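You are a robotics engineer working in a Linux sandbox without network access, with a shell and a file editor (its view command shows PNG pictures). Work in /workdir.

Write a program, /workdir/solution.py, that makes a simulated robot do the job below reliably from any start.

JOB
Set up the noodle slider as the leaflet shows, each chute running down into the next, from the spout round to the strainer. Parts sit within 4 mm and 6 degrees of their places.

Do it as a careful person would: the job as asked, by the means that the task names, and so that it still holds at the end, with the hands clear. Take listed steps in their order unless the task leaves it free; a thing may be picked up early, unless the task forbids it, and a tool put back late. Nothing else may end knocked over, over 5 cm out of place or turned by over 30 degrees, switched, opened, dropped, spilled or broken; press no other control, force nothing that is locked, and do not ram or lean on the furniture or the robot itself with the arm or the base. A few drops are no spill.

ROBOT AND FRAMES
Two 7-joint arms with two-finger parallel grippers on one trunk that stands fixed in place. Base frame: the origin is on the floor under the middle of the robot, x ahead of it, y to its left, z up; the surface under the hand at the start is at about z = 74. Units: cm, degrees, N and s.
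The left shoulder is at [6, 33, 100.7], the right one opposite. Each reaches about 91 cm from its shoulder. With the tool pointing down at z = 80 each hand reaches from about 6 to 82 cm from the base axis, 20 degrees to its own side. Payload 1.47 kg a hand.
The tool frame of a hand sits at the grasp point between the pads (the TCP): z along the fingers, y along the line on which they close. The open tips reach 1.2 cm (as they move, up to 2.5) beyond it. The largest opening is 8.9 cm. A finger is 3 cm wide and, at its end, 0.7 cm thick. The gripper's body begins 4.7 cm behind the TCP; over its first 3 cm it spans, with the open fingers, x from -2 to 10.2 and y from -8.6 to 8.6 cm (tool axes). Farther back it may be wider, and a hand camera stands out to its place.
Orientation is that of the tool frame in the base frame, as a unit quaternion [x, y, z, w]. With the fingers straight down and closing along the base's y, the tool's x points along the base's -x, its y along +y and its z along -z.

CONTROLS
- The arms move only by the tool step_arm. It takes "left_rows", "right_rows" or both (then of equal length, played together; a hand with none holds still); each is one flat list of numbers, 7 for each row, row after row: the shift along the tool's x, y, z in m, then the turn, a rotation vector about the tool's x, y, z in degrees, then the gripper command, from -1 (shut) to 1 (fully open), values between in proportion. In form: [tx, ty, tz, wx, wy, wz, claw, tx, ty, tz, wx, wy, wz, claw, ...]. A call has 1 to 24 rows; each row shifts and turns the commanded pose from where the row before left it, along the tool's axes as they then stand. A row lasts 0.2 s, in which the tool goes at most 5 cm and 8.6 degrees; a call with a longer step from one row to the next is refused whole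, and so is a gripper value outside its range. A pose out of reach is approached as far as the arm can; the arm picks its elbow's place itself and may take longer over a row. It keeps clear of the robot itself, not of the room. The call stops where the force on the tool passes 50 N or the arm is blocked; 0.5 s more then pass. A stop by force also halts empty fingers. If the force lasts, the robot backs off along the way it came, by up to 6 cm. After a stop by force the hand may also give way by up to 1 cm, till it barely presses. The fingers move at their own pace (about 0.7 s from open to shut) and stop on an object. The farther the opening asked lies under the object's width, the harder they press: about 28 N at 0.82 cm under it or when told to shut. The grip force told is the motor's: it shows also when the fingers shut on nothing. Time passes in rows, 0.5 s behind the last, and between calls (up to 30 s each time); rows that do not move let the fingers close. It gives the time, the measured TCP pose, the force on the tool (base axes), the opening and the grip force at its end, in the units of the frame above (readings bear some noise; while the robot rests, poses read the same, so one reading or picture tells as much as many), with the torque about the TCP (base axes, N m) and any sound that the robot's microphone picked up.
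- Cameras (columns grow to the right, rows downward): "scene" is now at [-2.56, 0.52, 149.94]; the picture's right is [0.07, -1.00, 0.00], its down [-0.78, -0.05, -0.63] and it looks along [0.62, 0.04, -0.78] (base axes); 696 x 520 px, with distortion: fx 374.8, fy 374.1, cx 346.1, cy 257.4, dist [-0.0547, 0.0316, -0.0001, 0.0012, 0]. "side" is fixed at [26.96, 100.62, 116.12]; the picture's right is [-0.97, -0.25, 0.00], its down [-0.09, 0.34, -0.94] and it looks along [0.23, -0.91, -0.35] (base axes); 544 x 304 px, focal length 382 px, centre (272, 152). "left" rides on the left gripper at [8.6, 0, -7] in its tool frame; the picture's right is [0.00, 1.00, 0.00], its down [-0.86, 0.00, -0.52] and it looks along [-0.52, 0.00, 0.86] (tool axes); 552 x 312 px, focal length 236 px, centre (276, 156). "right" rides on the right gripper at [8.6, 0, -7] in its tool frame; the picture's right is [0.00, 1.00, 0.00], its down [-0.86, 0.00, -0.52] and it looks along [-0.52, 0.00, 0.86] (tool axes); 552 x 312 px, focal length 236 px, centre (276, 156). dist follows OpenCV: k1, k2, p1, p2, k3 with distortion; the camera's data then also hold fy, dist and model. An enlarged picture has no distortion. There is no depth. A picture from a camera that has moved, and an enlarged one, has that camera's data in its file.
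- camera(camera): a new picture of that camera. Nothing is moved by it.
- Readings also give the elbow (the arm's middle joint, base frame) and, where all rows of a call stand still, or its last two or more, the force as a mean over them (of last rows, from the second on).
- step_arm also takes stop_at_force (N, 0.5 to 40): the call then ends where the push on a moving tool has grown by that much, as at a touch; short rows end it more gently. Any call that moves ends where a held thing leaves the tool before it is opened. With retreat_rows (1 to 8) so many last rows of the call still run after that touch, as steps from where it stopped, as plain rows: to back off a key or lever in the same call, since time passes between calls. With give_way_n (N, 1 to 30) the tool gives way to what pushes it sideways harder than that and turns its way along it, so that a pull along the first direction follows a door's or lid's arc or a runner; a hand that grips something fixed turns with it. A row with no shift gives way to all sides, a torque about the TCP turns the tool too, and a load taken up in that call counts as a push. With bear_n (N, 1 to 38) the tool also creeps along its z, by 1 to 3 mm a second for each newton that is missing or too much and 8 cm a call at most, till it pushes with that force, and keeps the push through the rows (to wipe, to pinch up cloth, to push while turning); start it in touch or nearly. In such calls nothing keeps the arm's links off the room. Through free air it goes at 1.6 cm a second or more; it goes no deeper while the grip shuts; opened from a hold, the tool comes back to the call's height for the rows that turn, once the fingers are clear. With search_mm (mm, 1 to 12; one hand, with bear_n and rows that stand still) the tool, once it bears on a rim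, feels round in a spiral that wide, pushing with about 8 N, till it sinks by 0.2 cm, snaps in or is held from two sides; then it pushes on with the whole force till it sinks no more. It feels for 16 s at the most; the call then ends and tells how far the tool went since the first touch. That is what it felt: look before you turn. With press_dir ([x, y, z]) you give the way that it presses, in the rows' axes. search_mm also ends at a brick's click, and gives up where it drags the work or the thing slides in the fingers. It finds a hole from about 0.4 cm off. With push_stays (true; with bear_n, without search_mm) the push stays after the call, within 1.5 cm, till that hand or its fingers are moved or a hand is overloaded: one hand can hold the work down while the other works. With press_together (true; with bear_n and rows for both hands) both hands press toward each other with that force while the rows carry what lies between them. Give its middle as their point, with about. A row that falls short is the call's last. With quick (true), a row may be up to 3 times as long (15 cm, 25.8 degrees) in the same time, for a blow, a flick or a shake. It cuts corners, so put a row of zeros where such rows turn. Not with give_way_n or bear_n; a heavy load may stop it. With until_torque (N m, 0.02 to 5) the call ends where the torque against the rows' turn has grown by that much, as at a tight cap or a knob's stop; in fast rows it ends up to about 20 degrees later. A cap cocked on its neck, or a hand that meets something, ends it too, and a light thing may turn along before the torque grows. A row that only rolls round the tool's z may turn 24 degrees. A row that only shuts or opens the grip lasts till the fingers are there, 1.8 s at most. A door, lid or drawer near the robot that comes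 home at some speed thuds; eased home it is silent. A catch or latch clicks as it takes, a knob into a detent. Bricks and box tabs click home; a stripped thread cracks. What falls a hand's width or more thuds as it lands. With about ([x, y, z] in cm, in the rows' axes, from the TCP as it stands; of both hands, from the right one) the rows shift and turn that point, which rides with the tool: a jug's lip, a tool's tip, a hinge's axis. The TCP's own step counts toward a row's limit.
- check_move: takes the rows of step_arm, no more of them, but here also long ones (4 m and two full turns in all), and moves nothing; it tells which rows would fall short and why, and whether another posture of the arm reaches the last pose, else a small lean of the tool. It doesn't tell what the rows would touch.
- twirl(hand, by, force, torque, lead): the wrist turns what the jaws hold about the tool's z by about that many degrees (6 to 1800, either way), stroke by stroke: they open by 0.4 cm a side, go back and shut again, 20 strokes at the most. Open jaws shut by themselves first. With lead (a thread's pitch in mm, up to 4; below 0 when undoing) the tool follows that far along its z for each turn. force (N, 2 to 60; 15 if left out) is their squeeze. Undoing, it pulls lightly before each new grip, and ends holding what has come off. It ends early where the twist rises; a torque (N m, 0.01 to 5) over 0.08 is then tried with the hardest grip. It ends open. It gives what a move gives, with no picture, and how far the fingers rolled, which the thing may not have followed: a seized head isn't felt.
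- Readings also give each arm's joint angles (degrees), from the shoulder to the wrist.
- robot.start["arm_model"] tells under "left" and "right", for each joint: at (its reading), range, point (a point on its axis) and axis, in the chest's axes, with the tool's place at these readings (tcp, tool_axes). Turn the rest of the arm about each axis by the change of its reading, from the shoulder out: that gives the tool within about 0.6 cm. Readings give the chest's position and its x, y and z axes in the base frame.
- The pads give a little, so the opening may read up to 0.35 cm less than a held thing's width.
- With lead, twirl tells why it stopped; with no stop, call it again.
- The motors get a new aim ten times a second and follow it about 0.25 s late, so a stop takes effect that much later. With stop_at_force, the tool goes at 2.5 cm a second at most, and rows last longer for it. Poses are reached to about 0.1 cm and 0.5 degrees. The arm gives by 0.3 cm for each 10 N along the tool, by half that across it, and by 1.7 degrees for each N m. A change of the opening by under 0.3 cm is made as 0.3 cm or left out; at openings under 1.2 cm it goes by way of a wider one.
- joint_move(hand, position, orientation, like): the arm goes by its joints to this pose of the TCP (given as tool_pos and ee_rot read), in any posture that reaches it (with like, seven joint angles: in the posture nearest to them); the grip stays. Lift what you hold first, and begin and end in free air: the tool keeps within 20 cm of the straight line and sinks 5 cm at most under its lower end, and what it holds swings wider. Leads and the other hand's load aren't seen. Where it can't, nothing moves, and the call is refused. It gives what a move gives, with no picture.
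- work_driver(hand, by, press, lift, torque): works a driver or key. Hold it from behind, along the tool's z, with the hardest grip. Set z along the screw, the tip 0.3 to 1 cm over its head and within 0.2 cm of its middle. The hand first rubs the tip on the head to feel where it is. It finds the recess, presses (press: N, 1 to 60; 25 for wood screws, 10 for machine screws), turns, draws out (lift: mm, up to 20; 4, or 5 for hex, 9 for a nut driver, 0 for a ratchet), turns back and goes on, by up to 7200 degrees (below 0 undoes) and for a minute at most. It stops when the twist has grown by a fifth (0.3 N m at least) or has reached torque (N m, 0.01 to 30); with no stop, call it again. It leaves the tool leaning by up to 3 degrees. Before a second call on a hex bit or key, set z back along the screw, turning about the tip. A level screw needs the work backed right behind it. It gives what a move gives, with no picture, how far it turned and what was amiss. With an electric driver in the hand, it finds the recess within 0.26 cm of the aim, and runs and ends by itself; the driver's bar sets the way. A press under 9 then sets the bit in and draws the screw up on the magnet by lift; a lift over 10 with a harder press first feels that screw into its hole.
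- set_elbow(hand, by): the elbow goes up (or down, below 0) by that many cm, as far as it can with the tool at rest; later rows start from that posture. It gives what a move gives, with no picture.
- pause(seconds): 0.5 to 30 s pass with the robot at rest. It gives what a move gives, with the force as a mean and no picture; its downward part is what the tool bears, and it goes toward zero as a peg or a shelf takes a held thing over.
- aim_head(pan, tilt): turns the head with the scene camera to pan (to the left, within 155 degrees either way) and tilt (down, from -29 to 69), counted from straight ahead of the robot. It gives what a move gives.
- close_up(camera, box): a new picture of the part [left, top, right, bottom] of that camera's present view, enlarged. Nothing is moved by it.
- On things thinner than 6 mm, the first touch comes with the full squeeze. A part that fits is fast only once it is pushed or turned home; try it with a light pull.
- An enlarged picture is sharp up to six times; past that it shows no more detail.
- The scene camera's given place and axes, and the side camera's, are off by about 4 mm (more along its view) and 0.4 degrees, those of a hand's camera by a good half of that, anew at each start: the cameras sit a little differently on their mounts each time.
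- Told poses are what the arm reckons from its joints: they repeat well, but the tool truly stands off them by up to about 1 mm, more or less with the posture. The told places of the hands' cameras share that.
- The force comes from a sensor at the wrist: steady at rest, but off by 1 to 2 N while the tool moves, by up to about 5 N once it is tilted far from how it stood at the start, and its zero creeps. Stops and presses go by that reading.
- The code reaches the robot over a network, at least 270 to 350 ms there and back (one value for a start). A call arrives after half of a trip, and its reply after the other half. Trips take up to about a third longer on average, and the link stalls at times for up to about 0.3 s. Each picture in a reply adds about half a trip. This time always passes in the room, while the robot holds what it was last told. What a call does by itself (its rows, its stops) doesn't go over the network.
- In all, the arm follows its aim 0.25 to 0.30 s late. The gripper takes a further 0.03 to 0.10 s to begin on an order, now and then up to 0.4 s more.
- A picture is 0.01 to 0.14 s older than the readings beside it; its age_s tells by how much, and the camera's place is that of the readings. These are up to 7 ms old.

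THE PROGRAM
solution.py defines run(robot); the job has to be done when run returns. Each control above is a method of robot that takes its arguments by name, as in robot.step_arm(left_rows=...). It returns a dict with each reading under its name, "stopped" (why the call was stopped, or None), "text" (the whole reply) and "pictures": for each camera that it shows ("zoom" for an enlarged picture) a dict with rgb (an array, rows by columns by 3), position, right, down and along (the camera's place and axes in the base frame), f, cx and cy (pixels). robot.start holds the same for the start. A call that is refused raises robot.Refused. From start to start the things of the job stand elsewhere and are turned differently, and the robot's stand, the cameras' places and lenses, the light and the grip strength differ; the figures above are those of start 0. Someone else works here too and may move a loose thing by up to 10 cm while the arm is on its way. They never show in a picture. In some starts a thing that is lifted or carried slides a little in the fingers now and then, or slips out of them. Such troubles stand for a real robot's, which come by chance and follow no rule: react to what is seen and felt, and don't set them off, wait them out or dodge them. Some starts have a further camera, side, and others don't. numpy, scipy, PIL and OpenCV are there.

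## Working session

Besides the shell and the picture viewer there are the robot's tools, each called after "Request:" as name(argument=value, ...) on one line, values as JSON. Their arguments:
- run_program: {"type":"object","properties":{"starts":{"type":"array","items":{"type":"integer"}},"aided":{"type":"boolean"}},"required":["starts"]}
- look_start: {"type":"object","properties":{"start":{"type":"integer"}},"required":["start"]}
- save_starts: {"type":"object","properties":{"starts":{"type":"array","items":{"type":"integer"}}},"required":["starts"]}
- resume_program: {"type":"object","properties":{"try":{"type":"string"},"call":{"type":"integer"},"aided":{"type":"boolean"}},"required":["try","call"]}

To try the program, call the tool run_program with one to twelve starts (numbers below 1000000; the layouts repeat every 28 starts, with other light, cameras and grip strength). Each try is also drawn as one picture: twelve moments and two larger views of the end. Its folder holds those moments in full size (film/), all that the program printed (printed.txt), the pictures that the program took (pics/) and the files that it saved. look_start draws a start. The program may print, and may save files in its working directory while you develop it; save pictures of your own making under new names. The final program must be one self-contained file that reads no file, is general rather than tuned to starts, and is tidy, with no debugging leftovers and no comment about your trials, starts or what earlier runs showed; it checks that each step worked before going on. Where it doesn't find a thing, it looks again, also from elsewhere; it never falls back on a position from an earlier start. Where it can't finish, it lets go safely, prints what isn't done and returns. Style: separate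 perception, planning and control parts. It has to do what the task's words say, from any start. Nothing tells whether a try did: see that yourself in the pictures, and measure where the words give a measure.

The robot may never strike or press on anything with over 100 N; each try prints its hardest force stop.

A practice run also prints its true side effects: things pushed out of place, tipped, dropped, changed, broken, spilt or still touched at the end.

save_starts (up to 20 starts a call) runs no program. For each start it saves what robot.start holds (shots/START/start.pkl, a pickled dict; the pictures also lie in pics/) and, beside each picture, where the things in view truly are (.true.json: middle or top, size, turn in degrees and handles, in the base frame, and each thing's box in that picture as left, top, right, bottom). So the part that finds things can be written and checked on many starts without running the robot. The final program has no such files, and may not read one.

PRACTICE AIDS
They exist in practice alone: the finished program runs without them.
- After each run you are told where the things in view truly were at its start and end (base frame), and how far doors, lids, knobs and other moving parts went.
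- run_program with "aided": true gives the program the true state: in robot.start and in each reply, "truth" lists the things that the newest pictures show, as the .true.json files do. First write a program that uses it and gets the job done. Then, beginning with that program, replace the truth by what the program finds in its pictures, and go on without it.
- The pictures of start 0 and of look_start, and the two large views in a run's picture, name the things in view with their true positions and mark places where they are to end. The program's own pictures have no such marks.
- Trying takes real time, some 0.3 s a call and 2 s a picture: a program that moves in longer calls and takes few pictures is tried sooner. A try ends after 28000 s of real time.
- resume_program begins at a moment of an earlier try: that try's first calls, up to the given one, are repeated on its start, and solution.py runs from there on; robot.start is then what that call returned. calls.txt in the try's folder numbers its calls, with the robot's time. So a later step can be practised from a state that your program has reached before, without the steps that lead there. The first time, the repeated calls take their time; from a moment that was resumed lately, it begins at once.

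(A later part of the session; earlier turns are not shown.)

```bash
cd /workdir && cat src/00_head.py src/10_geometry.py src/20_models.py src/25_parts.py
```

```text
"""Sets up the noodle slider as its leaflet shows.

Sections: geometry, part models, perception, planning, control, the job.
Lengths are in cm, angles in degrees, poses are 4 x 4 matrices in the base frame.
"""
import heapq
import itertools
from collections import Counter
from contextlib import suppress
from dataclasses import dataclass, field
from functools import cache, cached_property, partial
from operator import attrgetter, itemgetter

import cv2
import numpy as np
from scipy.linalg import eigvalsh
from scipy.ndimage import gaussian_filter1d
from scipy.optimize import least_squares
from scipy.spatial.transform import Rotation


# ------------------------------------------------------------------ geometry

X, Y, Z = np.eye(3)


def unit(v):
    v = np.asarray(v, float)
    return v / np.maximum(np.linalg.norm(v, axis=-1, keepdims=True), 1e-12)


def make_pose(position=(0, 0, 0), rotation=None):
    pose = np.eye(4)
    pose[:3, 3] = position
    if rotation is not None:
        pose[:3, :3] = rotation
    return pose


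def shift(x=0.0, y=0.0, z=0.0):
    return make_pose((x, y, z))


def turn(axis, degrees=1.0):
    """The pose that turns by the rotation vector axis * degrees."""
    return make_pose(rotation=cv2.Rodrigues(np.radians(degrees) * np.asarray(axis, float))[0])


def pointing(start, end):
    """A pose at the one point with its z towards the other."""
    return make_pose(start, Rotation.align_vectors([np.subtract(end, start)], [Z])[0].as_matrix())


def invert(pose):
    return make_pose(-pose[:3, :3].T @ pose[:3, 3], pose[:3, :3].T)


def apply(pose, points):
    return np.asarray(points, float) @ pose[:3, :3].T + pose[:3, 3]


def rotation_vector(pose):
    return np.degrees(Rotation.from_matrix(pose[:3, :3]).as_rotvec())


def angle_between(a, b):
    cosine = (np.sum(a[:3, :3] * b[:3, :3]) - 1) / 2
    return np.degrees(np.arccos(np.clip(cosine, -1, 1)))


def distance_between(a, b):
    return np.linalg.norm(a[:3, 3] - b[:3, 3])


def heading(vector):
    return np.degrees(np.arctan2(vector[1], vector[0]))


def tilt_of(pose):
    return np.degrees(np.arccos(np.clip(pose[2, 2], -1, 1)))


def wrap(degrees, period=360.0):
    return (degrees + period / 2) % period - period / 2


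def nudged(pose, change, pivot=(0, 0, 0)):
    """The pose shifted by change[:3] and turned by change[3:] about its own point pivot."""
    centre = apply(pose, pivot)
    return shift(*(centre + change[:3])) @ turn(change[3:]) @ shift(*-centre) @ pose


class Shape:
    """A triangle mesh with a colour on each face, made of closed pieces."""

    def __init__(self, pieces):
        corners, faces, colours, self.hulls = [], [], [], []
        for piece_corners, piece_faces, piece_colours in pieces:
            faces.append(piece_faces + sum(map(len, corners)))
            corners.append(piece_corners)
            colours += piece_colours
            self.hulls.append(piece_corners)
        self.corners, self.faces = np.vstack(corners), np.vstack(faces)
        self.colours = np.array(colours)
        a, b, c = self.corners[self.faces].transpose(1, 0, 2)
        self.normals = unit(np.cross(b - a, c - a))
        self.offsets = np.sum(self.normals * a, axis=1)
        self.low, self.high = self.corners.min(0), self.corners.max(0)
        self.centre = (self.low + self.high) / 2
        self.radius = np.linalg.norm(self.corners - self.centre, axis=1).max()
        self._find_edges()

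    def _find_edges(self):
        owner = {(f[i], f[(i + 1) % 3]): k for k, f in enumerate(self.faces.tolist()) for i in range(3)}
        table = np.array([(a, b, k, owner[b, a]) for (a, b), k in owner.items() if a < b])
        bend = np.sum(self.normals[table[:, 2]] * self.normals[table[:, 3]], axis=1)
        painted = self.colours[table[:, 2]] != self.colours[table[:, 3]]
        keep = (bend < 0.9995) | painted
        self.edges, self.edge_faces = table[keep, :2], table[keep, 2:]
        self.creases = ((bend < 0.75) | painted)[keep]

    @cached_property
    def cloud(self):
        """Points all over the surface, closer together on small shapes."""
        spacing = np.clip(self.radius / 22, 0.45, 1.5)
        points = []
        for triangle in self.corners[self.faces]:
            count = int(np.ptp(triangle, axis=0).max() / spacing * 1.5) + 1
            a, b = np.nonzero(np.add.outer(np.arange(count + 1), np.arange(count + 1)) <= count)
            points.append(np.column_stack([a, b, count - a - b]) / count @ triangle)
        points = np.vstack(points)
        points = points[np.argsort(-points[:, 2], kind="stable")]
        return points[np.unique(np.round(points / spacing), axis=0, return_index=True)[1]]

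    @cached_property
    def samples(self):
        """A few points spread evenly over the surface, and the faces that they lie on."""
        triangles, random = self.corners[self.faces], np.random.default_rng(0)
        areas = np.cumsum(np.linalg.norm(np.cross(*(triangles[:, 1:] - triangles[:, :1]).transpose(1, 0, 2)), axis=1))
        faces = np.searchsorted(areas, (np.arange(160) + 0.5) / 160 * areas[-1])
        return np.einsum("nk,nki->ni", random.dirichlet(np.ones(3), len(faces)), triangles[faces]), faces

    def bottom(self, pose):
        return apply(pose, self.corners)[:, 2].min()

    def turned(self, pose, rotation):
        """The pose with the shape turned about its own middle."""
        return pose @ shift(*self.centre) @ rotation @ shift(*-self.centre)

    @cached_property
    def boxes(self):
        return np.array([(hull.min(0), hull.max(0)) for hull in self.hulls])


def loft(rings, colours, closed=False):
    """A piece through a row of convex outlines; colours go by band and by side of the outline."""
    rings = np.asarray(rings, float)
    count, sides = rings.shape[:2]
    bands = count if closed else count - 1
    paint = np.broadcast_to(colours, (bands, sides))
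    faces, face_colours = [], []
    for k, i in itertools.product(range(bands), range(sides)):
        here, there, j = k * sides, (k + 1) % count * sides, (i + 1) % sides
        faces += [(here + i, here + j, there + j), (here + i, there + j, there + i)]
        face_colours += [paint[k, i]] * 2
    if not closed:
        last = (count - 1) * sides
        for i in range(1, sides - 1):
            faces += [(0, i + 1, i), (last, last + i, last + i + 1)]
            face_colours += [paint[0, 0], paint[-1, 0]]
    corners, faces = rings.reshape(-1, 3), np.array(faces)
    if np.linalg.det(corners[faces]).sum() < 0:
        faces = faces[:, ::-1]
    return corners, faces, face_colours


def circle(radius, z, sides=24):
    angles = np.arange(sides) * 2 * np.pi / sides
    return np.column_stack([radius * np.cos(angles), radius * np.sin(angles), np.full(sides, z)])


def rectangle(half_x, half_y, z):
    return np.array([[half_x, half_y, z], [-half_x, half_y, z], [-half_x, -half_y, z], [half_x, -half_y, z]])


def lathe(profile, colours, closed=False):
    return loft([circle(r, z) for r, z in profile], np.reshape(colours, (-1, 1)), closed)


def squared(profile, colours, closed=False):
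    return loft([rectangle(h, h, z) for h, z in profile], np.reshape(colours, (-1, 1)), closed)


def block(low, high, colour):
    (x0, y0, z0), (x1, y1, z1) = low, high
    return loft([[(x1, y1, z), (x0, y1, z), (x0, y0, z), (x1, y0, z)] for z in (z0, z1)], colour)


def moved(piece, pose):
    return apply(pose, piece[0]), piece[1], piece[2]


# --------------------------------------------------------------- part models

WOOD, BEECH, BLUE, GREEN, PALE, RED, YELLOW, GREY, WHITE, DARK, TEAL = range(11)

PEG_LENGTH = 1.3
PEG_HALF = 0.59
HOLE_HALF = 0.625
PLATE_TOP = 2.0
RIM_HEIGHT = 0.75
PILLAR_LENGTHS = (5.6, 10.1, 14.6, 19.1)
RISER_LENGTH = 20.6
PUMP_HEIGHT = 4.0
CHUTE_LEVEL = 3.86
CHUTE_SLOPE = np.degrees(np.arctan(1 / 8))

# Places on the base, in its own frame: x along its long side, the tank towards -x and -y.
CUP_SEAT = shift(-10.6, 5.65, PLATE_TOP)
STRAINER_SEAT = shift(-3.1, -6.35, PLATE_TOP)
PUMP_SEAT = shift(-10.6, -6.35, PLATE_TOP)
HOLDER_HOLES = [shift(x, 0, 2) for x in np.linspace(-10.8, 10.8, 5)]
PILLAR_HOLES = [shift(4.0, 0.65) @ turn(Z, 90 * k) @ shift(1.5, -7.0, PLATE_TOP) for k in range(4)]


def hole_mark(pose):
    return moved(squared([(HOLE_HALF, 0), (HOLE_HALF, 0.003)], DARK), pose)


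def socket(half, height, colour):
    return squared([(HOLE_HALF, 1.4), (HOLE_HALF, 0), (half, 0), (half, height)], colour)


def base_shape():
    floor, top = PLATE_TOP, RIM_HEIGHT
    ring = lathe([(2.6, 0), (2.6, top), (2.3, top), (2.3, 0)], WHITE, closed=True)
    frame = squared([(2.55, 0), (2.55, top), (2.25, top), (2.25, 0)], WHITE, closed=True)
    tank = loft([rectangle(7.8, 3.9, floor), rectangle(7.8, 3.9, 5.2), rectangle(7.5, 3.6, 5.2),
                 rectangle(7.5, 3.6, floor)], BLUE, closed=True)
    return Shape([block((-15, -10.65, 0), (15, 10.65, floor), BLUE), moved(tank, shift(-6.9, -6.35)),
                  moved(ring, CUP_SEAT), moved(ring, STRAINER_SEAT), moved(frame, PUMP_SEAT),
                  *map(hole_mark, PILLAR_HOLES)])


def rod_shape(length, radius, colour, nodes=0):
    """A round rod with a square peg on each end and, as a bamboo pillar, pale nodes."""
    profile, colours = [(radius, PEG_LENGTH)], []
    for k in range(nodes):
        z = PEG_LENGTH + (k + 0.5) * (length - 2 * PEG_LENGTH) / nodes
        profile += [(radius, z - 0.14), (radius + 0.05, z), (radius, z + 0.14)]
        colours += [colour, PALE, PALE]
    body = lathe(profile + [(radius, length - PEG_LENGTH)], colours + [colour])
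    peg = [(PEG_HALF - 0.14, 0), (PEG_HALF, 0.24), (PEG_HALF, PEG_LENGTH)]
    return Shape([body, squared(peg, colour), squared([(h, length - z) for h, z in peg], colour)])


def chute_shape():
    """Its socket stands on the origin; the trough runs down towards +x and is closed at -x."""
    end, inner, outer = 7.7, 1.8, 2.1

    def section(corners):
        return [[(x, r * np.cos(a), CHUTE_LEVEL - x / 8 - 0.975 * r * np.sin(a)) for x, r in corners]
                for a in np.linspace(0, np.pi, 15)]

    trough = loft(section([(-end, inner), (end, inner), (end, outer), (-end, outer)]), [PALE, GREEN, GREEN, GREEN])
    wall = loft(np.swapaxes(section([(-end, inner), (0.3 - end, inner)]), 0, 1), GREEN)
    return Shape([trough, wall, socket(1.19, 1.85, GREEN)])


def spout_shape():
    """Its socket stands on the origin and its nozzle at +x."""
    span, level = 7.6, 3.25
    quarter = np.linspace(0, 90, 5)
    rising = [shift(z=2.2)] + [shift(0.75, 0, level - 0.75) @ turn(Y, a) @ shift(-0.75) for a in quarter]
    falling = [shift(span - 1.1, 0, level - 1.1) @ turn(Y, 90 + a) @ shift(-1.1) for a in quarter]
    path = rising + falling + [shift(span, 0, 1.2) @ turn(Y, 180)]
    tube = loft([apply(pose, circle(0.71, 0, 16)) for pose in path], WHITE)
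    nozzle = moved(lathe([(0.91, 0), (0.91, 1.2)], WHITE), shift(span))
    shape = Shape([tube, nozzle, socket(1.11, 2.2, WHITE)])
    shape.hulls[:1] = [tube[0][:6 * 16], tube[0][5 * 16:7 * 16], tube[0][6 * 16:]]
    return shape


def bowl_shape(height, colour):
    """A cup or strainer: straight up to its waist, flaring from there to the rim, which is eased inside."""
    foot, waist, rim, wall = 2.24, 0.8, 2.8, 0.31
    eased = [(rim - wall + r, height - z) for r, z in ((0.02, 0), (0.005, 0.008), (-0.005, 0.024))]
    return Shape([lathe([(foot, 0), (foot, waist), (rim, height), *eased, (foot - wall, waist), (foot - wall, 0.33)], colour)])


def pump_shape():
    return Shape([squared([(2.2, 0), (2.2, PUMP_HEIGHT), (HOLE_HALF, PUMP_HEIGHT), (HOLE_HALF, 2.6)], GREY)])


def holder_shape():
    return Shape([block((-13, -3.6, 0), (13, 3.6, 2), BEECH), *map(hole_mark, HOLDER_HOLES)])


def leaflet_shape():
    """A card that leans back on its stand; its lower edge lies along x, the stand at +y."""
    return Shape([loft([[(x, 0, 0), (x, 19.3, 0), (x, 14.9, 26.4)] for x in (-21, 21)], WHITE)])


def carton_shape():
    return Shape([block((-17, -11.5, 0), (17, 11.5, 9.5), TEAL)])


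def finger_reach(opening):
    """How far the finger tips lie beyond the TCP; they swing on a parallel linkage."""
    return np.sqrt(5.5 ** 2 - (opening / 2 - 0.9) ** 2) - 3.0


def finger_boxes(opening):
    """The fingers and their links as (low, high) corners in the tool frame."""
    tip, inner = finger_reach(opening), opening / 2
    one = np.array([[(-1.55, inner, tip - 4.0), (1.55, inner + 0.7, tip)],
                    [(-0.8, inner + 0.7, tip - 4.0), (0.8, inner + 1.4, tip - 0.85)],
                    [(-1.3, inner + 0.3, tip - 6.6), (1.3, inner + 2.6, tip - 4.0)],
                    [(-0.7, inner + 2.0, -8.5), (0.7, 5.0 + 0.42 * opening, tip - 5.2)]])
    return np.concatenate([one, np.sort(one * (1, -1, 1), axis=1)])


HAND_BOXES = np.array([[(-2.4, -5.4, -8.0), (2.6, 5.4, -4.5)], [(-3.6, -5.3, -15.0), (3.6, 5.3, -8.0)],
                       [(-5.7, -1.9, -12.2), (-3.0, 1.9, -7.8)], [(-3.8, -5.2, -18.0), (3.8, 5.2, -15.0)],
                       [(7.2, -1.5, -10.0), (11.0, 1.5, -6.0)], [(3.6, -0.7, -13.0), (8.0, 0.7, -8.6)]])


@cache
def finger_shape(opening):
    return Shape([block(low, high, DARK) for low, high in finger_boxes(opening)])


HAND_SHAPE = Shape([block(low, high, DARK) for low, high in (*HAND_BOXES, [(-5, -5, -30), (5, 5, -18)])])
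LIMB_SHAPE = Shape([lathe([(6, -9), (10, -4), (10, 27), (6, 35)], DARK)])      # with the berth that the robot gives it


def hand_bodies(tool, opening):
    return [(finger_shape(round(opening, 1)), tool), (HAND_SHAPE, tool)]



DOWN = make_pose(rotation=np.diag([-1.0, 1.0, -1.0]))
LEANS = (0, 12, -12, 24, -24, 36, -36, 48, -48)


@dataclass(eq=False)
class Grasp:
    pose: np.ndarray      # the tool in the part's frame
    width: float          # of the part between the pads
    cost: float = 0.0
    family: tuple = None  # the same for grasps that differ only by a symmetry of the part


def grasps_at(point, width, depth, headings, period=360, leans=LEANS, cost=0.0):
    """Grasps from above whose finger tips pass the point by depth, leaning about the closing line.
    A lean towards the camera's side costs extra, since the part is then seen edge-on."""
    back = shift(z=depth - finger_reach(width))
    return [Grasp(shift(*point) @ turn(Z, yaw) @ turn(Y, lean) @ DOWN @ back, width,
                  cost + (lean < -15) + (lean < -30), (point, yaw % period, lean)) for yaw in headings for lean in leans]


def pinches_in(frames, width, depth, cost=0.0):
    """Grasps that come down a frame's z and close along its y; the fingers' foremost corner passes its origin by depth."""
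    poses = [(turn(Z, yaw) @ turn(Y, lean) @ DOWN @ shift(z=depth - finger_reach(width) - 1.55 * abs(np.sin(np.radians(lean)))), lean)
             for yaw in (0, 180) for lean in (0, 15, -15, 30, -30)]
    return [Grasp(frame @ pose, width, cost + abs(lean) / 20) for frame in frames for pose, lean in poses]


def frames_round(z, step, roll=0):
    """Frames on the axis of a part that face out to all sides; unrolled, their x lies along the axis."""
    return [shift(z=z) @ turn(Z, yaw) @ turn(Y, 90) @ turn(Z, roll) for yaw in np.arange(0, 360, step)]


@dataclass(eq=False)
class Kind:
    shape: Shape
    turns: int = 1                                    # how often it repeats in a turn about its z
    headings: range = (0,)                            # the turns in which it is searched for
    lookalikes: tuple = (0,)                          # turns about its middle that look much the same
    grasps: list = field(default_factory=list)        # with which it can be mounted
    pinches: list = field(default_factory=list)       # with which it can be picked up however it lies
    marks: list = field(default_factory=list)         # (point, radius): where its pose shows best
    entry: float = PEG_LENGTH                         # how high it is held up where it misses its seat
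    play: float = 0.17                                # how far off it may come down and still go in
    nudge: float = 3.0                                # the push with which it is tried on its seat,
    twists: tuple = (0,)                              # and the turns in which it is tried
    credible: float = 0.5                             # the least credit at which it counts as found

    @property
    def lift(self):
        """How high it is carried off its place, and over its seat."""
        return self.entry + 2.5

    def symmetries(self):
        return [turn(Z, 360 * k / self.turns) for k in range(self.turns)]

    def nearest(self, pose, other):
        """Of the poses that are the same as this one by symmetry, the nearest to the other."""
        return min((pose @ symmetry for symmetry in self.symmetries()), key=lambda same: angle_between(same, other))

    def alike(self, pose):
        return [self.shape.turned(pose, turn(Z, angle)) for angle in self.lookalikes]


def rod_kind(length, radius, colour, nodes=0):
    """Grasps square to the pegs are best: fingers that slip onto a peg twist the rod, and what it stands in, till they are."""
    holds, skews = [(1.3, 0)] if length > 7 else [(1.0, 0), (0.6, 2)], [(0, 0), (22.5, 1), (45, 4), (67.5, 1)]
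    grasps = [grasp for (hold, cost), (skew, extra) in itertools.product(holds, skews) for grasp in
              grasps_at((0, 0, length - PEG_LENGTH - hold), 2 * radius, hold, np.arange(skew, 360, 90), 90, cost=cost + extra)]
    end = min(length / 7, 2)
    pinches = [pinch for z in np.linspace(end, length - end, int(length / 2.2) + 3)
               for pinch in pinches_in(frames_round(z, 7.5), 2 * radius, radius - 0.42, abs(z / length - 0.35) * 4 + 4 * (z > length - 3.9))]
    if length < 7:
        pinches += pinches_in(frames_round(length / 2, 15, 90), length, 0.6, 5)
    marks = [((0, 0, length - 1.5), 2.6), ((0, 0, 1.5), 2.6)] if length > 7 else [((0, 0, length / 2), 3.6)]
    return Kind(rod_shape(length, radius, colour, nodes), 4, (0,), (0, 30, 60), grasps, pinches, marks, nudge=8, twists=(0, 4, -4))


def bowl_kind(height, colour, hold, girth):
    """girth is its width a little over the waist."""
    grasps = grasps_at((0, 0, height), 5.5, hold, range(0, 360, 15), 15)
    from_below = [shift(z=1.3) @ turn(Z, yaw) @ turn(Y, 180) for yaw in range(0, 180, 15)]
    pinches = pinches_in(from_below + frames_round(1.3, 15), girth, 0.9) + pinches_in(frames_round(height / 2, 15, 90), height, -0.8, 3)
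    return Kind(bowl_shape(height, colour), 24, (0,), (0,), grasps, pinches, [((0, 0, height / 2), 4.6)], 0.42, 0.1)


def pump_kind():
    ends = [shift(z=2) @ turn(Z, yaw) @ turn(Y, side) for yaw in (0, 90) for side in (0, 180)]
    pinches = pinches_in(ends + frames_round(2, 90), 4.4, -0.2) + pinches_in(frames_round(2, 90, 90), 4.0, -0.2)
    return Kind(pump_shape(), 4, range(0, 90, 15), (0,), grasps_at((0, 0, PUMP_HEIGHT - 0.8), 4.4, 0.6, range(0, 360, 90), 90),
                pinches, [((0, 0, 2.5), 4.4)], RIM_HEIGHT, 0.08, twists=(0, 1, -1))


def chute_kind():
    """It is picked up across the trough from above, below or an end, by one wall, by its socket or by its closed end."""
    rims = [shift(z=CHUTE_LEVEL) @ turn(Y, CHUTE_SLOPE) @ shift(x) for x in (-5, -2.5, 2.5, 5)]
    walls = [rim @ turn(X, -11 * side) @ shift(y=1.95 * side) for rim in rims for side in (1, -1)]
    pinches = (pinches_in(rims, 4.2, 1.5) + pinches_in([rim @ turn(Y, 180) for rim in rims], 4.14, -0.4, 1.0) +
               pinches_in(walls, 0.33, 0.4, 1.5) + pinches_in(frames_round(-0.55, 90)[1::2], 2.38, 0.1) +
               pinches_in([turn(Z, yaw) @ turn(Y, 180) for yaw in (0, 90)], 2.38, 1.15) +
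               pinches_in([rims[0] @ shift(-1.8, 0, -1.02) @ turn(X, side) for side in (90, -90)], 2.05, 0.8, 1.5) +
               pinches_in([rims[k] @ shift(2.7 * end, 0, -0.8) @ turn(Y, 90 * end) for k, end in ((0, -1), (-1, 1))], 4.2, 2.5, 1.0))
    return Kind(chute_shape(), 1, range(0, 360, 15), (0, 180), grasps_at((0, 0, CHUTE_LEVEL), 4.2, 1.6, (0, 180)),
                pinches, [((-4.2, 0, 3.8), 4.6), ((4.2, 0, 2.8), 4.6)])


def spout_kind():
    """It is picked up by its tube."""
    grasps = grasps_at((0, 0, 1.7), 2.22, 0.9, (0, 180)) + grasps_at((0, 0, 2.2), 2.22, 0.5, (0, 180), leans=(24, -24, 36, -36))
    pinches = pinches_in([shift(4.3, 0, 3.25) @ turn(X, roll) for roll in range(-100, 101, 10)], 1.42, 0.45)
    return Kind(spout_shape(), 1, range(0, 360, 15), (0, 180), grasps, pinches, [((0.6, 0, 2), 3.2), ((6.6, 0, 2), 3.2)])


BASE = Kind(base_shape(), 1, range(0, 360, 10), (0, 180))
HOLDER = Kind(holder_shape(), 2, range(0, 180, 10), credible=0.3)
LEAFLET = Kind(leaflet_shape(), 1, range(-140, -39, 5))
CARTON = Kind(carton_shape(), 2, range(0, 180, 10), credible=0.4)
PILLARS = [rod_kind(length, 1.1, GREEN, k + 1) for k, length in enumerate(PILLAR_LENGTHS)]
RISER = rod_kind(RISER_LENGTH, 0.95, WHITE)
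RODS = [*PILLARS, RISER]
CUP, STRAINER = bowl_kind(5.42, RED, 1.6, 4.9), bowl_kind(3.02, YELLOW, 0.75, 5.3)
PUMP, CHUTE, SPOUT = pump_kind(), chute_kind(), spout_kind()


@dataclass(eq=False)
class Thing:
    name: str
    kind: Kind
    pose: np.ndarray = None       # as last seen
    step: "Step" = None           # the step by which it is mounted
    lost: bool = True
    astray: bool = False          # it is lost and may well have fallen over
    held_by: "Arm" = None

    @property
    def body(self):
        return self.kind.shape, self.pose

    @property
    def centre(self):
        return apply(self.pose, self.kind.shape.centre)

    @property
    def stands(self):
        return not (self.astray or self.held_by) and tilt_of(self.pose) < 3


@dataclass(eq=False)
class Step:
    name: str
    kind: Kind
    seat: np.ndarray              # the part's place on its carrier
    carrier: "Step" = None        # None stands for the base
    sags: tuple = (np.eye(4),)    # how its own weight may tip it in the play of the pegs; best the first way

    @property
    def place(self):
        """The part's place on the base."""
        return self.seat if self.carrier is None else self.carrier.place @ self.seat


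def leaflet_steps():
    """Cup, strainer and pump, the pillars, the chutes from the lowest up, the riser, the spout."""
    sunk = shift(z=-PEG_LENGTH)
    pump = Step("pump", PUMP, PUMP_SEAT)
    pillars = [Step(f"{size} pillar", kind, hole @ sunk)
               for size, kind, hole in zip(("shortest", "short", "tall", "tallest"), PILLARS, PILLAR_HOLES)]
    chutes = [Step(f"chute on the {pillar.name}", CHUTE, shift(z=length) @ sunk @ turn(Z, 180), pillar)
              for pillar, length in zip(pillars, PILLAR_LENGTHS)]
    riser = Step("riser pipe", RISER, shift(z=PUMP_HEIGHT) @ sunk, pump)
    spout = Step("spout", SPOUT, shift(z=RISER_LENGTH) @ sunk, riser,
                 tuple(shift(0.7, y, 0.08) @ turn(Y, 5) @ turn(X, -3 * y) for y in (0, 0.6, -0.6)))
    return [Step("dipping cup", CUP, CUP_SEAT), Step("strainer", STRAINER, STRAINER_SEAT), pump,
            pillars[0], *pillars[:0:-1], *chutes, riser, spout]
```

```bash
cd /workdir && cat src/30_perception.py src/35_eyes.py
```

```text
# ---------------------------------------------------------------- perception

# A tone is log(red / green), log(blue / green) and log brightness; these count from the table's.
TABLE_TONE = np.array([0.26, -0.36, 4.35])
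PALETTE = [(WOOD, 0.0, 0.0, 0.0), (WOOD, -0.12, 0.16, 0.25), (BEECH, -0.08, -0.02, 0.48),
           (BLUE, -0.49, 0.43, 0.5), (GREEN, -0.55, -0.40, -0.25), (PALE, -0.26, -0.04, 0.45),
           (RED, 0.70, 0.12, -0.95), (YELLOW, -0.02, -0.60, -0.1), (GREY, -0.26, 0.32, -0.1),
           (WHITE, -0.23, 0.26, 0.6), (DARK, -0.18, 0.24, -1.15), (TEAL, -1.25, 0.30, -0.25)]
PLATE_CAST = np.array([-0.47, 0.415])
NOTHING = -1


def tone_of(rgb):
    logs = np.log(np.maximum(rgb, 0) + 8)
    return np.stack([logs[..., 0] - logs[..., 1], logs[..., 2] - logs[..., 1], logs.mean(-1)], -1)


def table_tone(rgb, expected):
    """The table's tone in a picture, or the expected one where little of the table shows."""
    tones = tone_of(rgb[::4, ::4].astype(np.float32)).reshape(-1, 3)
    found = np.array(expected, float)
    for width in (0.16, 0.1):
        alike = np.linalg.norm(tones[:, :2] - found[:2], axis=1) < width
        if alike.mean() < 0.08:
            return np.array(expected, float)
        found = np.median(tones[alike], axis=0)
    return found


def camera_pose(picture):
    axes = np.column_stack([picture["right"], picture["down"], picture["along"]])
    left, _, right = np.linalg.svd(axes)
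    return make_pose(picture["position"], left @ right)


class View:
    """A picture without distortion, the pose of its camera and the table's tone in it."""

    def __init__(self, picture, pose, tone):
        self.rgb = np.asarray(picture["rgb"], np.float32)
        self.focal, self.middle = picture["f"], np.array([picture["cx"], picture["cy"]]) - 0.5
        self.size = np.array(self.rgb.shape[1::-1])
        self.pose, self.tone = pose, tone
        self.screens = []         # (shape, pose) of the fingers and what they held at the time

    def hiders(self, shape, others):
        """What may hide the shape, in the camera's frame."""
        to_camera = invert(self.pose)
        return [(s, to_camera @ p) for s, p in (*others, *(screen for screen in self.screens if screen[0] is not shape))]

    def pixels(self, local):
        return self.middle + self.focal * local[..., :2] / np.maximum(local[..., 2:], 0.5)

    def project(self, points):
        return self.pixels(apply(invert(self.pose), points))

    def rays(self, pixels):
        flat = (np.asarray(pixels, float) - self.middle) / self.focal
        return np.concatenate([flat, np.ones_like(flat[..., :1])], -1)

    def on_level(self, pixels, z):
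        """Where the rays through these pixels meet the level plane at z."""
        ways = self.rays(pixels) @ self.pose[:3, :3].T
        return self.pose[:3, 3] + ways * (z - self.pose[2, 3]) / np.minimum(ways[..., 2:], -1e-3)

    def shows(self, pixels, border=3):
        return np.all((pixels >= border) & (pixels <= self.size - 1 - border), axis=-1)

    def likeness(self, rgb, spread=0.08, shade=0.5):
        """How like each colour of the palette these pixel values are, from 0 to 1."""
        tones = tone_of(rgb)
        width = spread ** 2 + (2.2 * np.exp(-tones[..., 2])) ** 2
        tones = tones - self.tone.astype(np.float32)
        result = np.zeros((TEAL + 1,) + width.shape, np.float32)
        for colour, red, blue, light in PALETTE:
            off = ((tones[..., 0] - red) ** 2 + (tones[..., 1] - blue) ** 2)
            off = off / (width + 0.06 * (red ** 2 + blue ** 2) * (colour in (GREEN, RED, YELLOW, TEAL)))
            result[colour] = np.maximum(result[colour], np.exp(-0.5 * (off + ((tones[..., 2] - light) / shade) ** 2)))
        return result

    def chance(self, colours, scale):
        """For each pixel of the scaled picture, the chance that it has one of these colours."""
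        small = cv2.resize(self.rgb, None, fx=scale, fy=scale, interpolation=cv2.INTER_AREA)
        likeness = self.likeness(small)
        return likeness[list(colours)].sum(0) / (likeness.sum(0) + 1e-3)

    def print_chance(self, scale):
        """The same for printed paper, which is white with fine dark lines all over."""
        grey, white = self.rgb.mean(2), cv2.blur(self.chance([WHITE], 1.0), (5, 5))
        lines = cv2.morphologyEx(grey, cv2.MORPH_BLACKHAT, np.ones((5, 5))) > 0.15 * (grey + 20)
        chance = np.minimum(cv2.blur(lines.astype(np.float32), (9, 9)) / 0.15, 1) * np.minimum(white / 0.4, 1)
        return cv2.resize(chance, None, fx=scale, fy=scale, interpolation=cv2.INTER_AREA)


def cast_rays(rays, bodies):
    """Depth and colour of what each ray meets first; bodies are (shape, pose in the camera's frame)."""
    nearness, colours = np.zeros(len(rays)), np.full(len(rays), NOTHING)
    ways = unit(rays)
    for shape, pose in bodies:
        centre = apply(pose, shape.centre)
        near = np.nonzero(centre @ centre - np.maximum(ways @ centre, 0) ** 2 < shape.radius ** 2)[0]
        if not len(near):
            continue
        facing = np.nonzero(shape.normals @ invert(pose)[:3, 3] > shape.offsets + 1e-4)[0]
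        triangles = apply(pose, shape.corners)[shape.faces[facing]].transpose(0, 2, 1)
        solid = np.abs(np.linalg.det(triangles)) > 1e-9
        if not solid.any():
            continue
        inverses = np.linalg.inv(triangles[solid]).astype(np.float32)
        a, b, c = (rays[near].astype(np.float32) @ inverses[:, k].T for k in range(3))
        hits = (a + b + c) * (np.minimum(np.minimum(a, b), c) >= -1e-6)
        first = hits.argmax(1)
        found = hits[np.arange(len(near)), first]
        closer = found > nearness[near]
        nearness[near[closer]] = found[closer]
        colours[near[closer]] = shape.colours[facing[solid][first[closer]]]
    return 1 / np.maximum(nearness, 1e-6), colours


def visible_edges(view, shape, pose, others, most=450):
    """Points on the shape's edges in view, their normals in the picture and the colours on both sides."""
    local = invert(view.pose) @ pose
    front = (shape.normals @ invert(local)[:3, 3] > shape.offsets)[shape.edge_faces]
    edges = shape.edges[(front[:, 0] != front[:, 1]) | (shape.creases & front.any(1))]
    ends = apply(local, shape.corners)[edges]
    ahead = ends[..., 2].min(1) > 1
    edges, ends = edges[ahead], ends[ahead]
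    spans = np.diff(view.pixels(ends), axis=1)[:, 0]
    lengths = np.linalg.norm(spans, axis=1)
    marks = np.concatenate([[0], np.cumsum(lengths)])
    at = np.arange(1.5, marks[-1], 3.0)
    k = np.searchsorted(marks, at) - 1
    share = (at - marks[k]) / lengths[k]
    share = (share * ends[k, 0, 2] / (share * ends[k, 0, 2] + (1 - share) * ends[k, 1, 2]))[:, None]
    points = shape.corners[edges[k, 0]] * (1 - share) + shape.corners[edges[k, 1]] * share
    keep = np.nonzero(view.shows(view.pixels(apply(local, points))))[0]
    keep = keep[::1 + len(keep) // (2 * most)]
    points, normals = points[keep], unit(spans[k[keep]])[:, ::-1] * (-1, 1)
    seen = apply(local, points)
    pixels = view.pixels(seen)
    rays = view.rays(np.concatenate([pixels, pixels - 1.7 * normals, pixels + 1.7 * normals]))
    depths, colours = cast_rays(rays, [(shape, local), *view.hiders(shape, others)])
    free = depths[:len(seen)] > seen[:, 2] - 0.06
    return points[free], normals[free], colours.reshape(3, -1)[1:, free]


def edge_candidates(view, pixels, normals, sides, reach, count=4):
    """Offsets along each normal at which the picture has an edge, and how well each suits the colours."""
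    half = int(reach) + 4
    steps = np.arange(-half, half + 0.25, 0.5)
    profile = 0
    for aside in (-1.2, 0, 1.2):
        grid = pixels[:, None] + steps[:, None] * normals[:, None] + aside * normals[:, None, ::-1] * (1, -1)
        grid = grid.astype(np.float32)
        profile += cv2.remap(view.rgb, grid[..., 0], grid[..., 1], cv2.INTER_CUBIC, None, cv2.BORDER_REPLICATE) / 3
    slope = 2 * np.linalg.norm(gaussian_filter1d(profile, 1.4, axis=1, order=1), axis=2)
    peaks = (slope >= np.roll(slope, 1, 1)) & (slope > np.roll(slope, -1, 1)) & (np.abs(steps) <= reach)
    contrast = (slope / (profile.mean(2) + 30)) ** 2
    likeness = view.likeness(gaussian_filter1d(profile, 1.0, axis=1), spread=0.13, shade=0.9)
    rows = np.arange(len(pixels))
    weights = peaks * contrast / (contrast + 0.035 ** 2)
    for own, other, lag in ((sides[0], sides[1], 4), (sides[1], sides[0], -4)):
        suits = np.where((own == NOTHING)[:, None], 1 - 0.75 * likeness[other, rows], 0.15 + 0.85 * likeness[own, rows])
        weights = weights * np.roll(suits, lag, 1)
    best = np.clip(np.argsort(-weights, axis=1)[:, :count], 1, len(steps) - 2)
    before, top, after = (slope[rows[:, None], best + d] for d in (-1, 0, 1))
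    fraction = np.clip(0.5 * (before - after) / np.minimum(before - 2 * top + after, -1e-6), -0.5, 0.5)
    return steps[best] + 0.5 * fraction, weights[rows[:, None], best]


@dataclass
class Fit:
    pose: np.ndarray
    quality: float = 0.0      # the share of the outline that lies on edges of the picture
    support: float = 0.0      # the same for all edges, weighted by how well their colours suit
    firmness: float = 0.0     # the same share in the direction of shift that is confirmed least
    covariance: np.ndarray = None


def align_edges(slopes, offsets, weights, start, widths, tries):
    """The change of the unknowns (each with a unit prior) that brings most points onto candidates."""
    size = len(start)
    spread = np.random.default_rng(0).normal(size=(tries, size)) * np.linspace(0, 1.2, tries)[:, None]
    changes, products = spread, np.einsum("mi,mj->mij", slopes, slopes).reshape(len(slopes), -1)
    trust = min(0.25, 60 / len(slopes))
    for number, width in enumerate(widths):
        misses = offsets - (changes @ slopes.T)[..., None]
        pull = weights * np.exp(-0.5 * np.minimum((misses / width) ** 2, 40))
        total = pull.sum(2) + 0.06
        if number and number % 3 == 0 and len(changes) > 4:
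            scores = trust * np.log(total).sum(1) - 0.5 * np.sum((start + changes) ** 2, axis=1)
            keep = np.argsort(-scores)[:max(4, len(changes) // 2)]
            changes, pull, total = changes[keep], pull[keep], total[keep]
        pull *= (trust / width ** 2 / total)[..., None]
        information = (pull.sum(2) @ products).reshape(-1, size, size) + np.eye(size)
        changes = np.linalg.solve(information, ((pull * offsets).sum(2) @ slopes - start)[..., None])[..., 0]
    best = np.argmax(trust * np.log(total).sum(1) - 0.5 * np.sum((start + changes) ** 2, axis=1))
    return changes[best], information[best]


def refine_pose(views, shape, guess, spread, others, axes, blur, tries):
    """One fit from coarse to fine; blur is the share of the search's reach over which edges merge at first."""
    spread, held = np.asarray(spread, float), invert(axes) @ guess

    def pose_at(unknowns):
        return axes @ nudged(np.eye(4), unknowns * spread) @ held

    unknowns = np.zeros(6)
    for stage, limit in enumerate((45, 7, 3)):
        pose, found = pose_at(unknowns), []
        for view in views:
            points, normals, sides = visible_edges(view, shape, pose, others)
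            if len(points) < 3:
                continue
            pixels = view.project(apply(pose, points))
            slopes = np.stack([np.sum((view.project(apply(pose_at(unknowns + step), points)) - pixels) * normals, 1)
                               for step in 0.01 * np.eye(6)], 1) * 100
            reach = np.clip(2.2 * np.percentile(np.linalg.norm(slopes, axis=1), 80), 3, limit)
            found.append((slopes, *edge_candidates(view, pixels, normals, sides, reach), sides[0] != sides[1],
                          np.full(len(points), reach)))
        if sum(len(f[0]) for f in found) < 15:
            return Fit(guess)
        slopes, offsets, weights, outline, reach = map(np.concatenate, zip(*found))
        if stage == 0:
            widths = np.geomspace(max(blur * reach.mean(), 0.8), 0.8, 13)
        else:
            widths, tries = np.geomspace(max(reach.mean() / 4, 0.8), 0.55, 7), 1
        change, information = align_edges(slopes, offsets, weights, unknowns, widths, tries)
        unknowns = unknowns + change
    match = np.max(weights * np.exp(-0.5 * ((offsets - (slopes @ change)[:, None]) / 0.9) ** 2), axis=1)
    if outline.sum() < 10:
        return Fit(guess)
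    good, shifts = np.minimum(match[outline] / 0.25, 1), slopes[outline, :3] / spread[:3]
    firmness = eigvalsh(shifts.T * good @ shifts, shifts.T @ shifts + 1e-3 * np.eye(3))[0]
    return Fit(pose_at(unknowns), good.mean(), match.mean(), firmness, np.linalg.inv(information) * np.outer(spread, spread))


def fit_pose(views, shape, guess, spread, others=(), axes=None):
    """Fits the shape's edges to the views. spread says how far the guess may be off along and about the axes of a frame,
    by default level ones through the shape's centre. A blurred start reaches far, a sharp one tells close edges apart."""
    axes = shift(*apply(guess, shape.centre)) if axes is None else axes
    return max((refine_pose(views, shape, guess, spread, others, axes, blur, tries) for blur, tries in ((0.25, 32), (0.07, 96))),
               key=attrgetter("support"))


def draw_outline(canvas, view, shape, pose, scale, origin=(0, 0)):
    for hull in shape.hulls:
        pixels = (view.project(apply(pose, hull)) + 0.5) * scale - 0.5 - origin
        corners = np.round(np.clip(pixels, -4000, 4000) * 8).astype(np.int32)
        cv2.fillConvexPoly(canvas, cv2.convexHull(corners), 1, cv2.LINE_8, 3)
    return canvas


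def match_outline(view, kind, attitudes, level, region, explained):
    """Places where the shape, standing on the level in one of the attitudes, covers a patch of its
    own colours. Gives (score, pose), best first; region(point) says where it may stand."""
    shape, tile, margin = kind.shape, 24, 100
    distance = np.linalg.norm(view.on_level(view.size / 2, level) - view.pose[:3, 3])
    scale = min(1.0, distance / view.focal / max(0.16, shape.radius / 30))
    chance = view.print_chance(scale) if kind is LEAFLET else view.chance(set(shape.colours) - {DARK}, scale)
    hidden = np.zeros(chance.shape, np.uint8)
    for other, pose in (*explained, *view.screens):
        draw_outline(hidden, view, other, pose, scale)
    hidden = cv2.dilate(hidden, np.ones((2, 2))) > 0
    evidence = np.pad(chance * ~hidden, margin)
    chance = np.pad(np.where(hidden, np.float32(0.4), chance), margin, constant_values=0.4)
    found = []
    for top, left in itertools.product(range(0, hidden.shape[0], tile), range(0, hidden.shape[1], tile)):
        middle = (np.array([left, top]) + tile / 2 + 0.5) / scale - 0.5
        if evidence[top + margin - 3:top + margin + tile + 3, left + margin - 3:left + margin + tile + 3].sum() < 15:
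            continue
        for attitude in attitudes:
            centre = apply(attitude, shape.centre)
            point = view.on_level(middle, level + centre[2])
            depth = apply(invert(view.pose), point)[2]
            half = int(1.25 * shape.radius * view.focal * scale / max(depth, 1)) + 5
            if half > margin - tile or not region(point):
                continue
            origin = np.array([left, top]) + tile // 2 - half
            inside = draw_outline(np.zeros((2 * half + 1,) * 2, np.uint8), view, shape,
                                  shift(*(point - centre)) @ attitude, scale, origin)
            band = cv2.dilate(inside, np.ones((7, 7))) - inside
            template = (inside / max(inside.sum(), 1) - 0.8 * band / max(band.sum(), 1)).astype(np.float32)
            window = chance[top + margin - half:, left + margin - half:][:tile + 2 * half, :tile + 2 * half]
            _, score, _, (x, y) = cv2.minMaxLoc(cv2.matchTemplate(window, template, cv2.TM_CCORR))
            if score > 0.25:
                point = view.on_level((np.array([left + x, top + y]) + 0.5) / scale - 0.5, level + centre[2])
                found.append((score, shift(*(point - centre)) @ attitude))
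    return sorted(found, key=lambda item: -item[0])



class Silhouette:
    """Where a view has colours of a shape that neither the known bodies nor the room beyond the region account for."""

    def __init__(self, view, shape, others, table, region):
        self.view, self.shape, self.scale = view, shape, 280 / view.size[0]
        colours = sorted(set(shape.colours))
        maps = np.stack([view.chance([colour], self.scale) for colour in colours])
        rows, columns = np.indices(maps.shape[1:])
        pixels = (np.column_stack([columns.ravel(), rows.ravel()]) + 0.5) / self.scale - 0.5
        depths, expected = cast_rays(view.rays(pixels), view.hiders(shape, others))
        explained = np.isin(expected, colours) | ~region(view.on_level(pixels, table))
        explained = cv2.dilate(explained.reshape(rows.shape).astype(np.uint8), np.ones((3, 3))) > 0
        values = np.minimum(2.0 * maps.sum(0) + 0.5 * maps - 1, np.where(explained, 0.05, 2))
        self.values = np.stack([cv2.GaussianBlur(value.astype(np.float32), (0, 0), 0.8) for value in values])
        self.depths = depths.reshape(rows.shape)
        self.layers = np.searchsorted(colours, shape.colours[shape.samples[1]])

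    def pixels(self, count, random):
        """Pixels drawn from the unexplained patches."""
        weights = np.maximum(cv2.blur(self.values.max(0), (3, 3)), 0).astype(float) ** 2 + 1e-9
        rows, columns = np.unravel_index(random.choice(weights.size, count, p=weights.ravel() / weights.sum()), weights.shape)
        return (np.column_stack([columns, rows]) + 0.5) / self.scale - 0.5

    def scores(self, rotations, positions):
        """How much of these patches, less how much else, the shape covers in each of many poses."""
        points, faces = self.shape.samples
        to_camera = invert(self.view.pose).astype(np.float32)
        turned = (to_camera[:3, :3] @ rotations).transpose(0, 2, 1)
        local = points.astype(np.float32) @ turned + apply(to_camera, positions).astype(np.float32)[:, None]
        facing = np.maximum(-np.sum(self.shape.normals[faces].astype(np.float32) @ turned * local, 2), 0)
        columns, rows = ((self.view.pixels(local) + 0.5) * self.scale).astype(int).transpose(2, 0, 1)
        inside = (rows > 0) & (rows < self.depths.shape[0]) & (columns > 0) & (columns < self.depths.shape[1])
        rows, columns = rows * inside, columns * inside
        shown = inside & (local[..., 2] < self.depths[rows, columns] + 0.4)
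        return 4 * np.mean(facing / np.maximum(local[..., 2], 1) * shown * self.values[self.layers, rows, columns], 1)


def match_silhouettes(views, shape, others, table, region):
    """Poses of any attitude in which the shape accounts best for patches of its colours in the views.
    Gives (score, pose), best first; region(points) says where its middle may be."""
    silhouettes, random = [Silhouette(view, shape, others, table, region) for view in views], np.random.default_rng(0)
    spokes = shape.samples[0] - shape.centre

    def judge(rotations, centres):
        matrices = rotations.as_matrix().astype(np.float32)
        centres[:, 2] = np.maximum(centres[:, 2], table - (matrices[:, 2] @ spokes.T).min(1))
        origins = centres - matrices @ shape.centre
        scores = np.mean([silhouette.scores(matrices, origins) for silhouette in silhouettes], axis=0)
        return scores - 0.004 * (centres[:, 2] - table) - 9 * ~region(centres)

    count = 6000 // len(views)
    centres = np.vstack([s.view.on_level(s.pixels(count, random), table + 1 + random.exponential(4, (count, 1))) for s in silhouettes])
    rotations = Rotation.random(len(centres), 0)
    scores = judge(rotations, centres)
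    for keep, step in zip(np.geomspace(500, 40, 22).astype(int), np.geomspace(1.0, 0.12, 22)):
        best = np.repeat(np.argsort(-scores)[:keep], 8)
        noise = step * random.normal(size=(len(best), 6)) * np.tile(np.linspace(0, 1.2, 8), keep)[:, None]
        rotations, centres = rotations[best] * Rotation.from_rotvec(0.45 * noise[:, 3:]), centres[best] + noise[:, :3]
        scores = judge(rotations, centres)
        best = 8 * np.arange(keep) + scores.reshape(keep, 8).argmax(1)
        rotations, centres, scores = rotations[best], centres[best], scores[best]
    return [(scores[k], make_pose(centres[k], rotations[k].as_matrix()) @ shift(*-shape.centre)) for k in np.argsort(-scores)]


def shown_colours(view, shape, pose, others):
    """The share of the shape that the view shows, and the share of that which has the shape's colours."""
    corners = view.project(apply(pose, shape.corners))
    grid = np.linspace(corners.min(0), corners.max(0), 28)
    pixels = np.stack(np.meshgrid(grid[:, 0], grid[:, 1]), -1).reshape(-1, 2)
    depths, colours = cast_rays(view.rays(pixels), [(shape, invert(view.pose) @ pose)])
    total = np.sum(colours != NOTHING)
    keep = (colours != NOTHING) & view.shows(pixels)
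    pixels, depths = pixels[keep], depths[keep]
    pixels = pixels[cast_rays(view.rays(pixels), view.hiders(shape, others))[0] > depths]
    if len(pixels) < 5:
        return 0.0, 0.0
    columns, rows = np.round(pixels).astype(int).T
    likeness = view.likeness(view.rgb[rows, columns])
    own = set(shape.colours) | ({WHITE, GREY, DARK} if {WHITE, GREY} & set(shape.colours) else set())
    return len(pixels) / total, np.mean(likeness[list(own)].sum(0) / (likeness.sum(0) + 1e-3))


def coverage(views, shape, pose, others):
    """The same over several views."""
    shown, coloured = np.transpose([shown_colours(view, shape, pose, others) for view in views])
    return shown.max(), np.average(coloured, weights=shown + 1e-9)


def best_fit(views, shape, guesses, spread, others):
    """The best of the fits that start at the guesses; spread counts along and about the shape's own axes."""
    return max((fit_pose(views, shape, guess, spread, others, guess @ shift(*shape.centre)) for guess in guesses),
               key=lambda fit: fit.support)


def credit(views, shape, fit, others):
    """How sure it is, from 0 to 1, that the fitted shape is there. White takes on the colours round it."""
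    shown, coloured = coverage(views, shape, fit.pose, others)
    enough = 0.45 if shape.colours[0] == WHITE else 0.7
    return min(fit.quality, 2 * fit.firmness) * min(coloured / enough, 1) if shown > 0.2 else 0.0


def rough_poses(views, kind, others, table, region):
    """The likeliest pose of a part that may lie in any attitude, unless nothing looks like it."""
    shape, matches = kind.shape, match_silhouettes(views, kind.shape, others, table, region)
    poses = [pose for score, pose in matches if score > max(0.15, 0.8 * matches[0][0])]
    if not poses:
        return []
    if kind not in RODS:
        poses = [either for pose in poses for either in (pose, shape.turned(pose, turn(Y, 180)))]
    if kind in (CUP, STRAINER, PUMP):
        # These have much the same silhouette however they lie.
        poses[:0] = [shift(*apply(poses[0], shape.centre)) @ turn(Z, yaw) @ turn(Y, pitch) @ shift(*-shape.centre)
                     for pitch in (0, 180, 90) for yaw in range(0, 360, 30)]
    guesses = []
    for pose in poses:
        if all(distance_between(pose, guess) > 1.5 or angle_between(kind.nearest(pose, guess), guess) > 25 for guess in guesses):
            guesses.append(pose)
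    return [best_fit(views, shape, guesses[:28], (0.5, 0.5, 0.5, 7, 7, 7), others).pose]


def likely_places(views, kind, level, region, others):
    """Guesses, best first and apart from each other, for a thing that stands on the level."""
    attitudes = [turn(Z, yaw) for yaw in kind.headings]
    matches = [match for view in views for match in match_outline(view, kind, attitudes, level, region, others)]
    centres = []
    for _, pose in sorted(matches, key=lambda match: -match[0]):
        centre = apply(pose, kind.shape.centre)
        if len(centres) < 4 and all(np.linalg.norm(centre - other) > 0.4 * kind.shape.radius for other in centres):
            centres.append(centre)
            yield pose


def solve_mount(cameras, fits, pose, pose_spread, mount_spread):
    """The camera's error on its mount, and the base's pose, that best explain fits from several camera poses."""
    centre = BASE.shape.centre
    arm_error = np.diag(np.repeat((0.04, 0.06), 3) ** 2)
    whiteners = [np.linalg.cholesky(np.linalg.inv(4 * fit.covariance + arm_error)).T for fit in fits]

    def unpack(unknowns):
        return (nudged(np.eye(4), unknowns[:6] * np.repeat(mount_spread, 3)),
                nudged(pose, unknowns[6:] * pose_spread, centre))

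    def misses(unknowns):
        error, base = unpack(unknowns)
        found = [camera @ error @ invert(camera) @ fit.pose for camera, fit in zip(cameras, fits)]
        return np.concatenate([unknowns] + [w @ np.r_[apply(f, centre) - apply(base, centre), rotation_vector(f @ invert(base))]
                                            for w, f in zip(whiteners, found)])

    return unpack(least_squares(misses, np.zeros(12), loss="soft_l1", f_scale=2.0).x)


CAMERA_PITCH = 31.16
CAMERA_MOUNT = shift(8.6, 0, -7) @ turn(Y, -CAMERA_PITCH) @ turn(Z, 90)


class Eyes:
    """Takes pictures, and keeps what is known of each camera's mount and colours."""

    def __init__(self, link, arms):
        self.link, self.arms = link, arms
        self.lenses, self.errors, self.tones, self.casts = {}, {}, {}, {}
        for camera in ("scene", "left", "right"):
            picture = link.robot.start["pictures"].get(camera) or link.call("camera", camera=camera)["pictures"][camera]
            self.errors[camera], self.tones[camera] = np.eye(4), table_tone(picture["rgb"], TABLE_TONE)
            self.lenses[camera] = View(picture, camera_pose(picture), self.tones[camera])

    def calibrate(self, camera, views, fits, base, base_spread, mount_spread):
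        """Corrects the camera's mount by fits of the base, and gives the base's pose. The colour cast is taken
        from the base's plate, which has no sheen as the table has."""
        error, base = solve_mount([view.pose for view in views], fits, base, base_spread, mount_spread)
        plate, colours = BASE.shape.cloud[np.isclose(BASE.shape.cloud[:, 2], PLATE_TOP)], []
        for view, fit in zip(views, fits):
            pixels = view.project(apply(fit.pose, plate))
            columns, rows = np.round(pixels[view.shows(pixels)]).astype(int).T
            colours.append(view.rgb[rows, columns])
        self.errors[camera] = self.errors[camera] @ error
        self.casts[camera] = np.median(tone_of(np.vstack(colours)), axis=0)[:2] - PLATE_CAST
        return base

    def view(self, camera, box=None):
        whole = box is None
        box = [0, 0, *self.lenses[camera].size] if whole else box
        picture = self.link.call("close_up", camera=camera, box=[int(value) for value in box])["pictures"]["zoom"]
        tone = table_tone(picture["rgb"], self.tones[camera])
        tone[:2] = self.casts.get(camera, tone[:2])
        if whole:
            self.tones[camera], self.lenses[camera].pose = tone, camera_pose(picture)
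        view = View(picture, camera_pose(picture) @ self.errors[camera], tone)
        view.screens = [body for arm in self.arms.values() for body in arm.bodies]
        return view

    def view_of(self, camera, point, radius):
        """An enlarged view of the ball round the point."""
        lens = self.lenses[camera]
        if camera in self.arms:
            lens.pose = self.arms[camera].pose @ CAMERA_MOUNT
        local = apply(invert(lens.pose @ self.errors[camera]), point)
        zoom = np.clip(lens.size[1] / 2 * local[2] / (radius * lens.focal), 1, 5)
        size = np.round(lens.size / zoom)
        corner = np.clip(np.round(lens.pixels(local) - size / 2), 0, lens.size - size)
        return self.view(camera, [*corner, *(corner + size)])

    def views_of(self, camera, kind, pose):
        return [self.view_of(camera, apply(pose, point), radius) for point, radius in kind.marks]

    def tool_in(self, camera, view):
        """The tool's pose as a hand's view tells it, which is finer than the readings."""
        return view.pose @ invert(CAMERA_MOUNT @ self.errors[camera])
```

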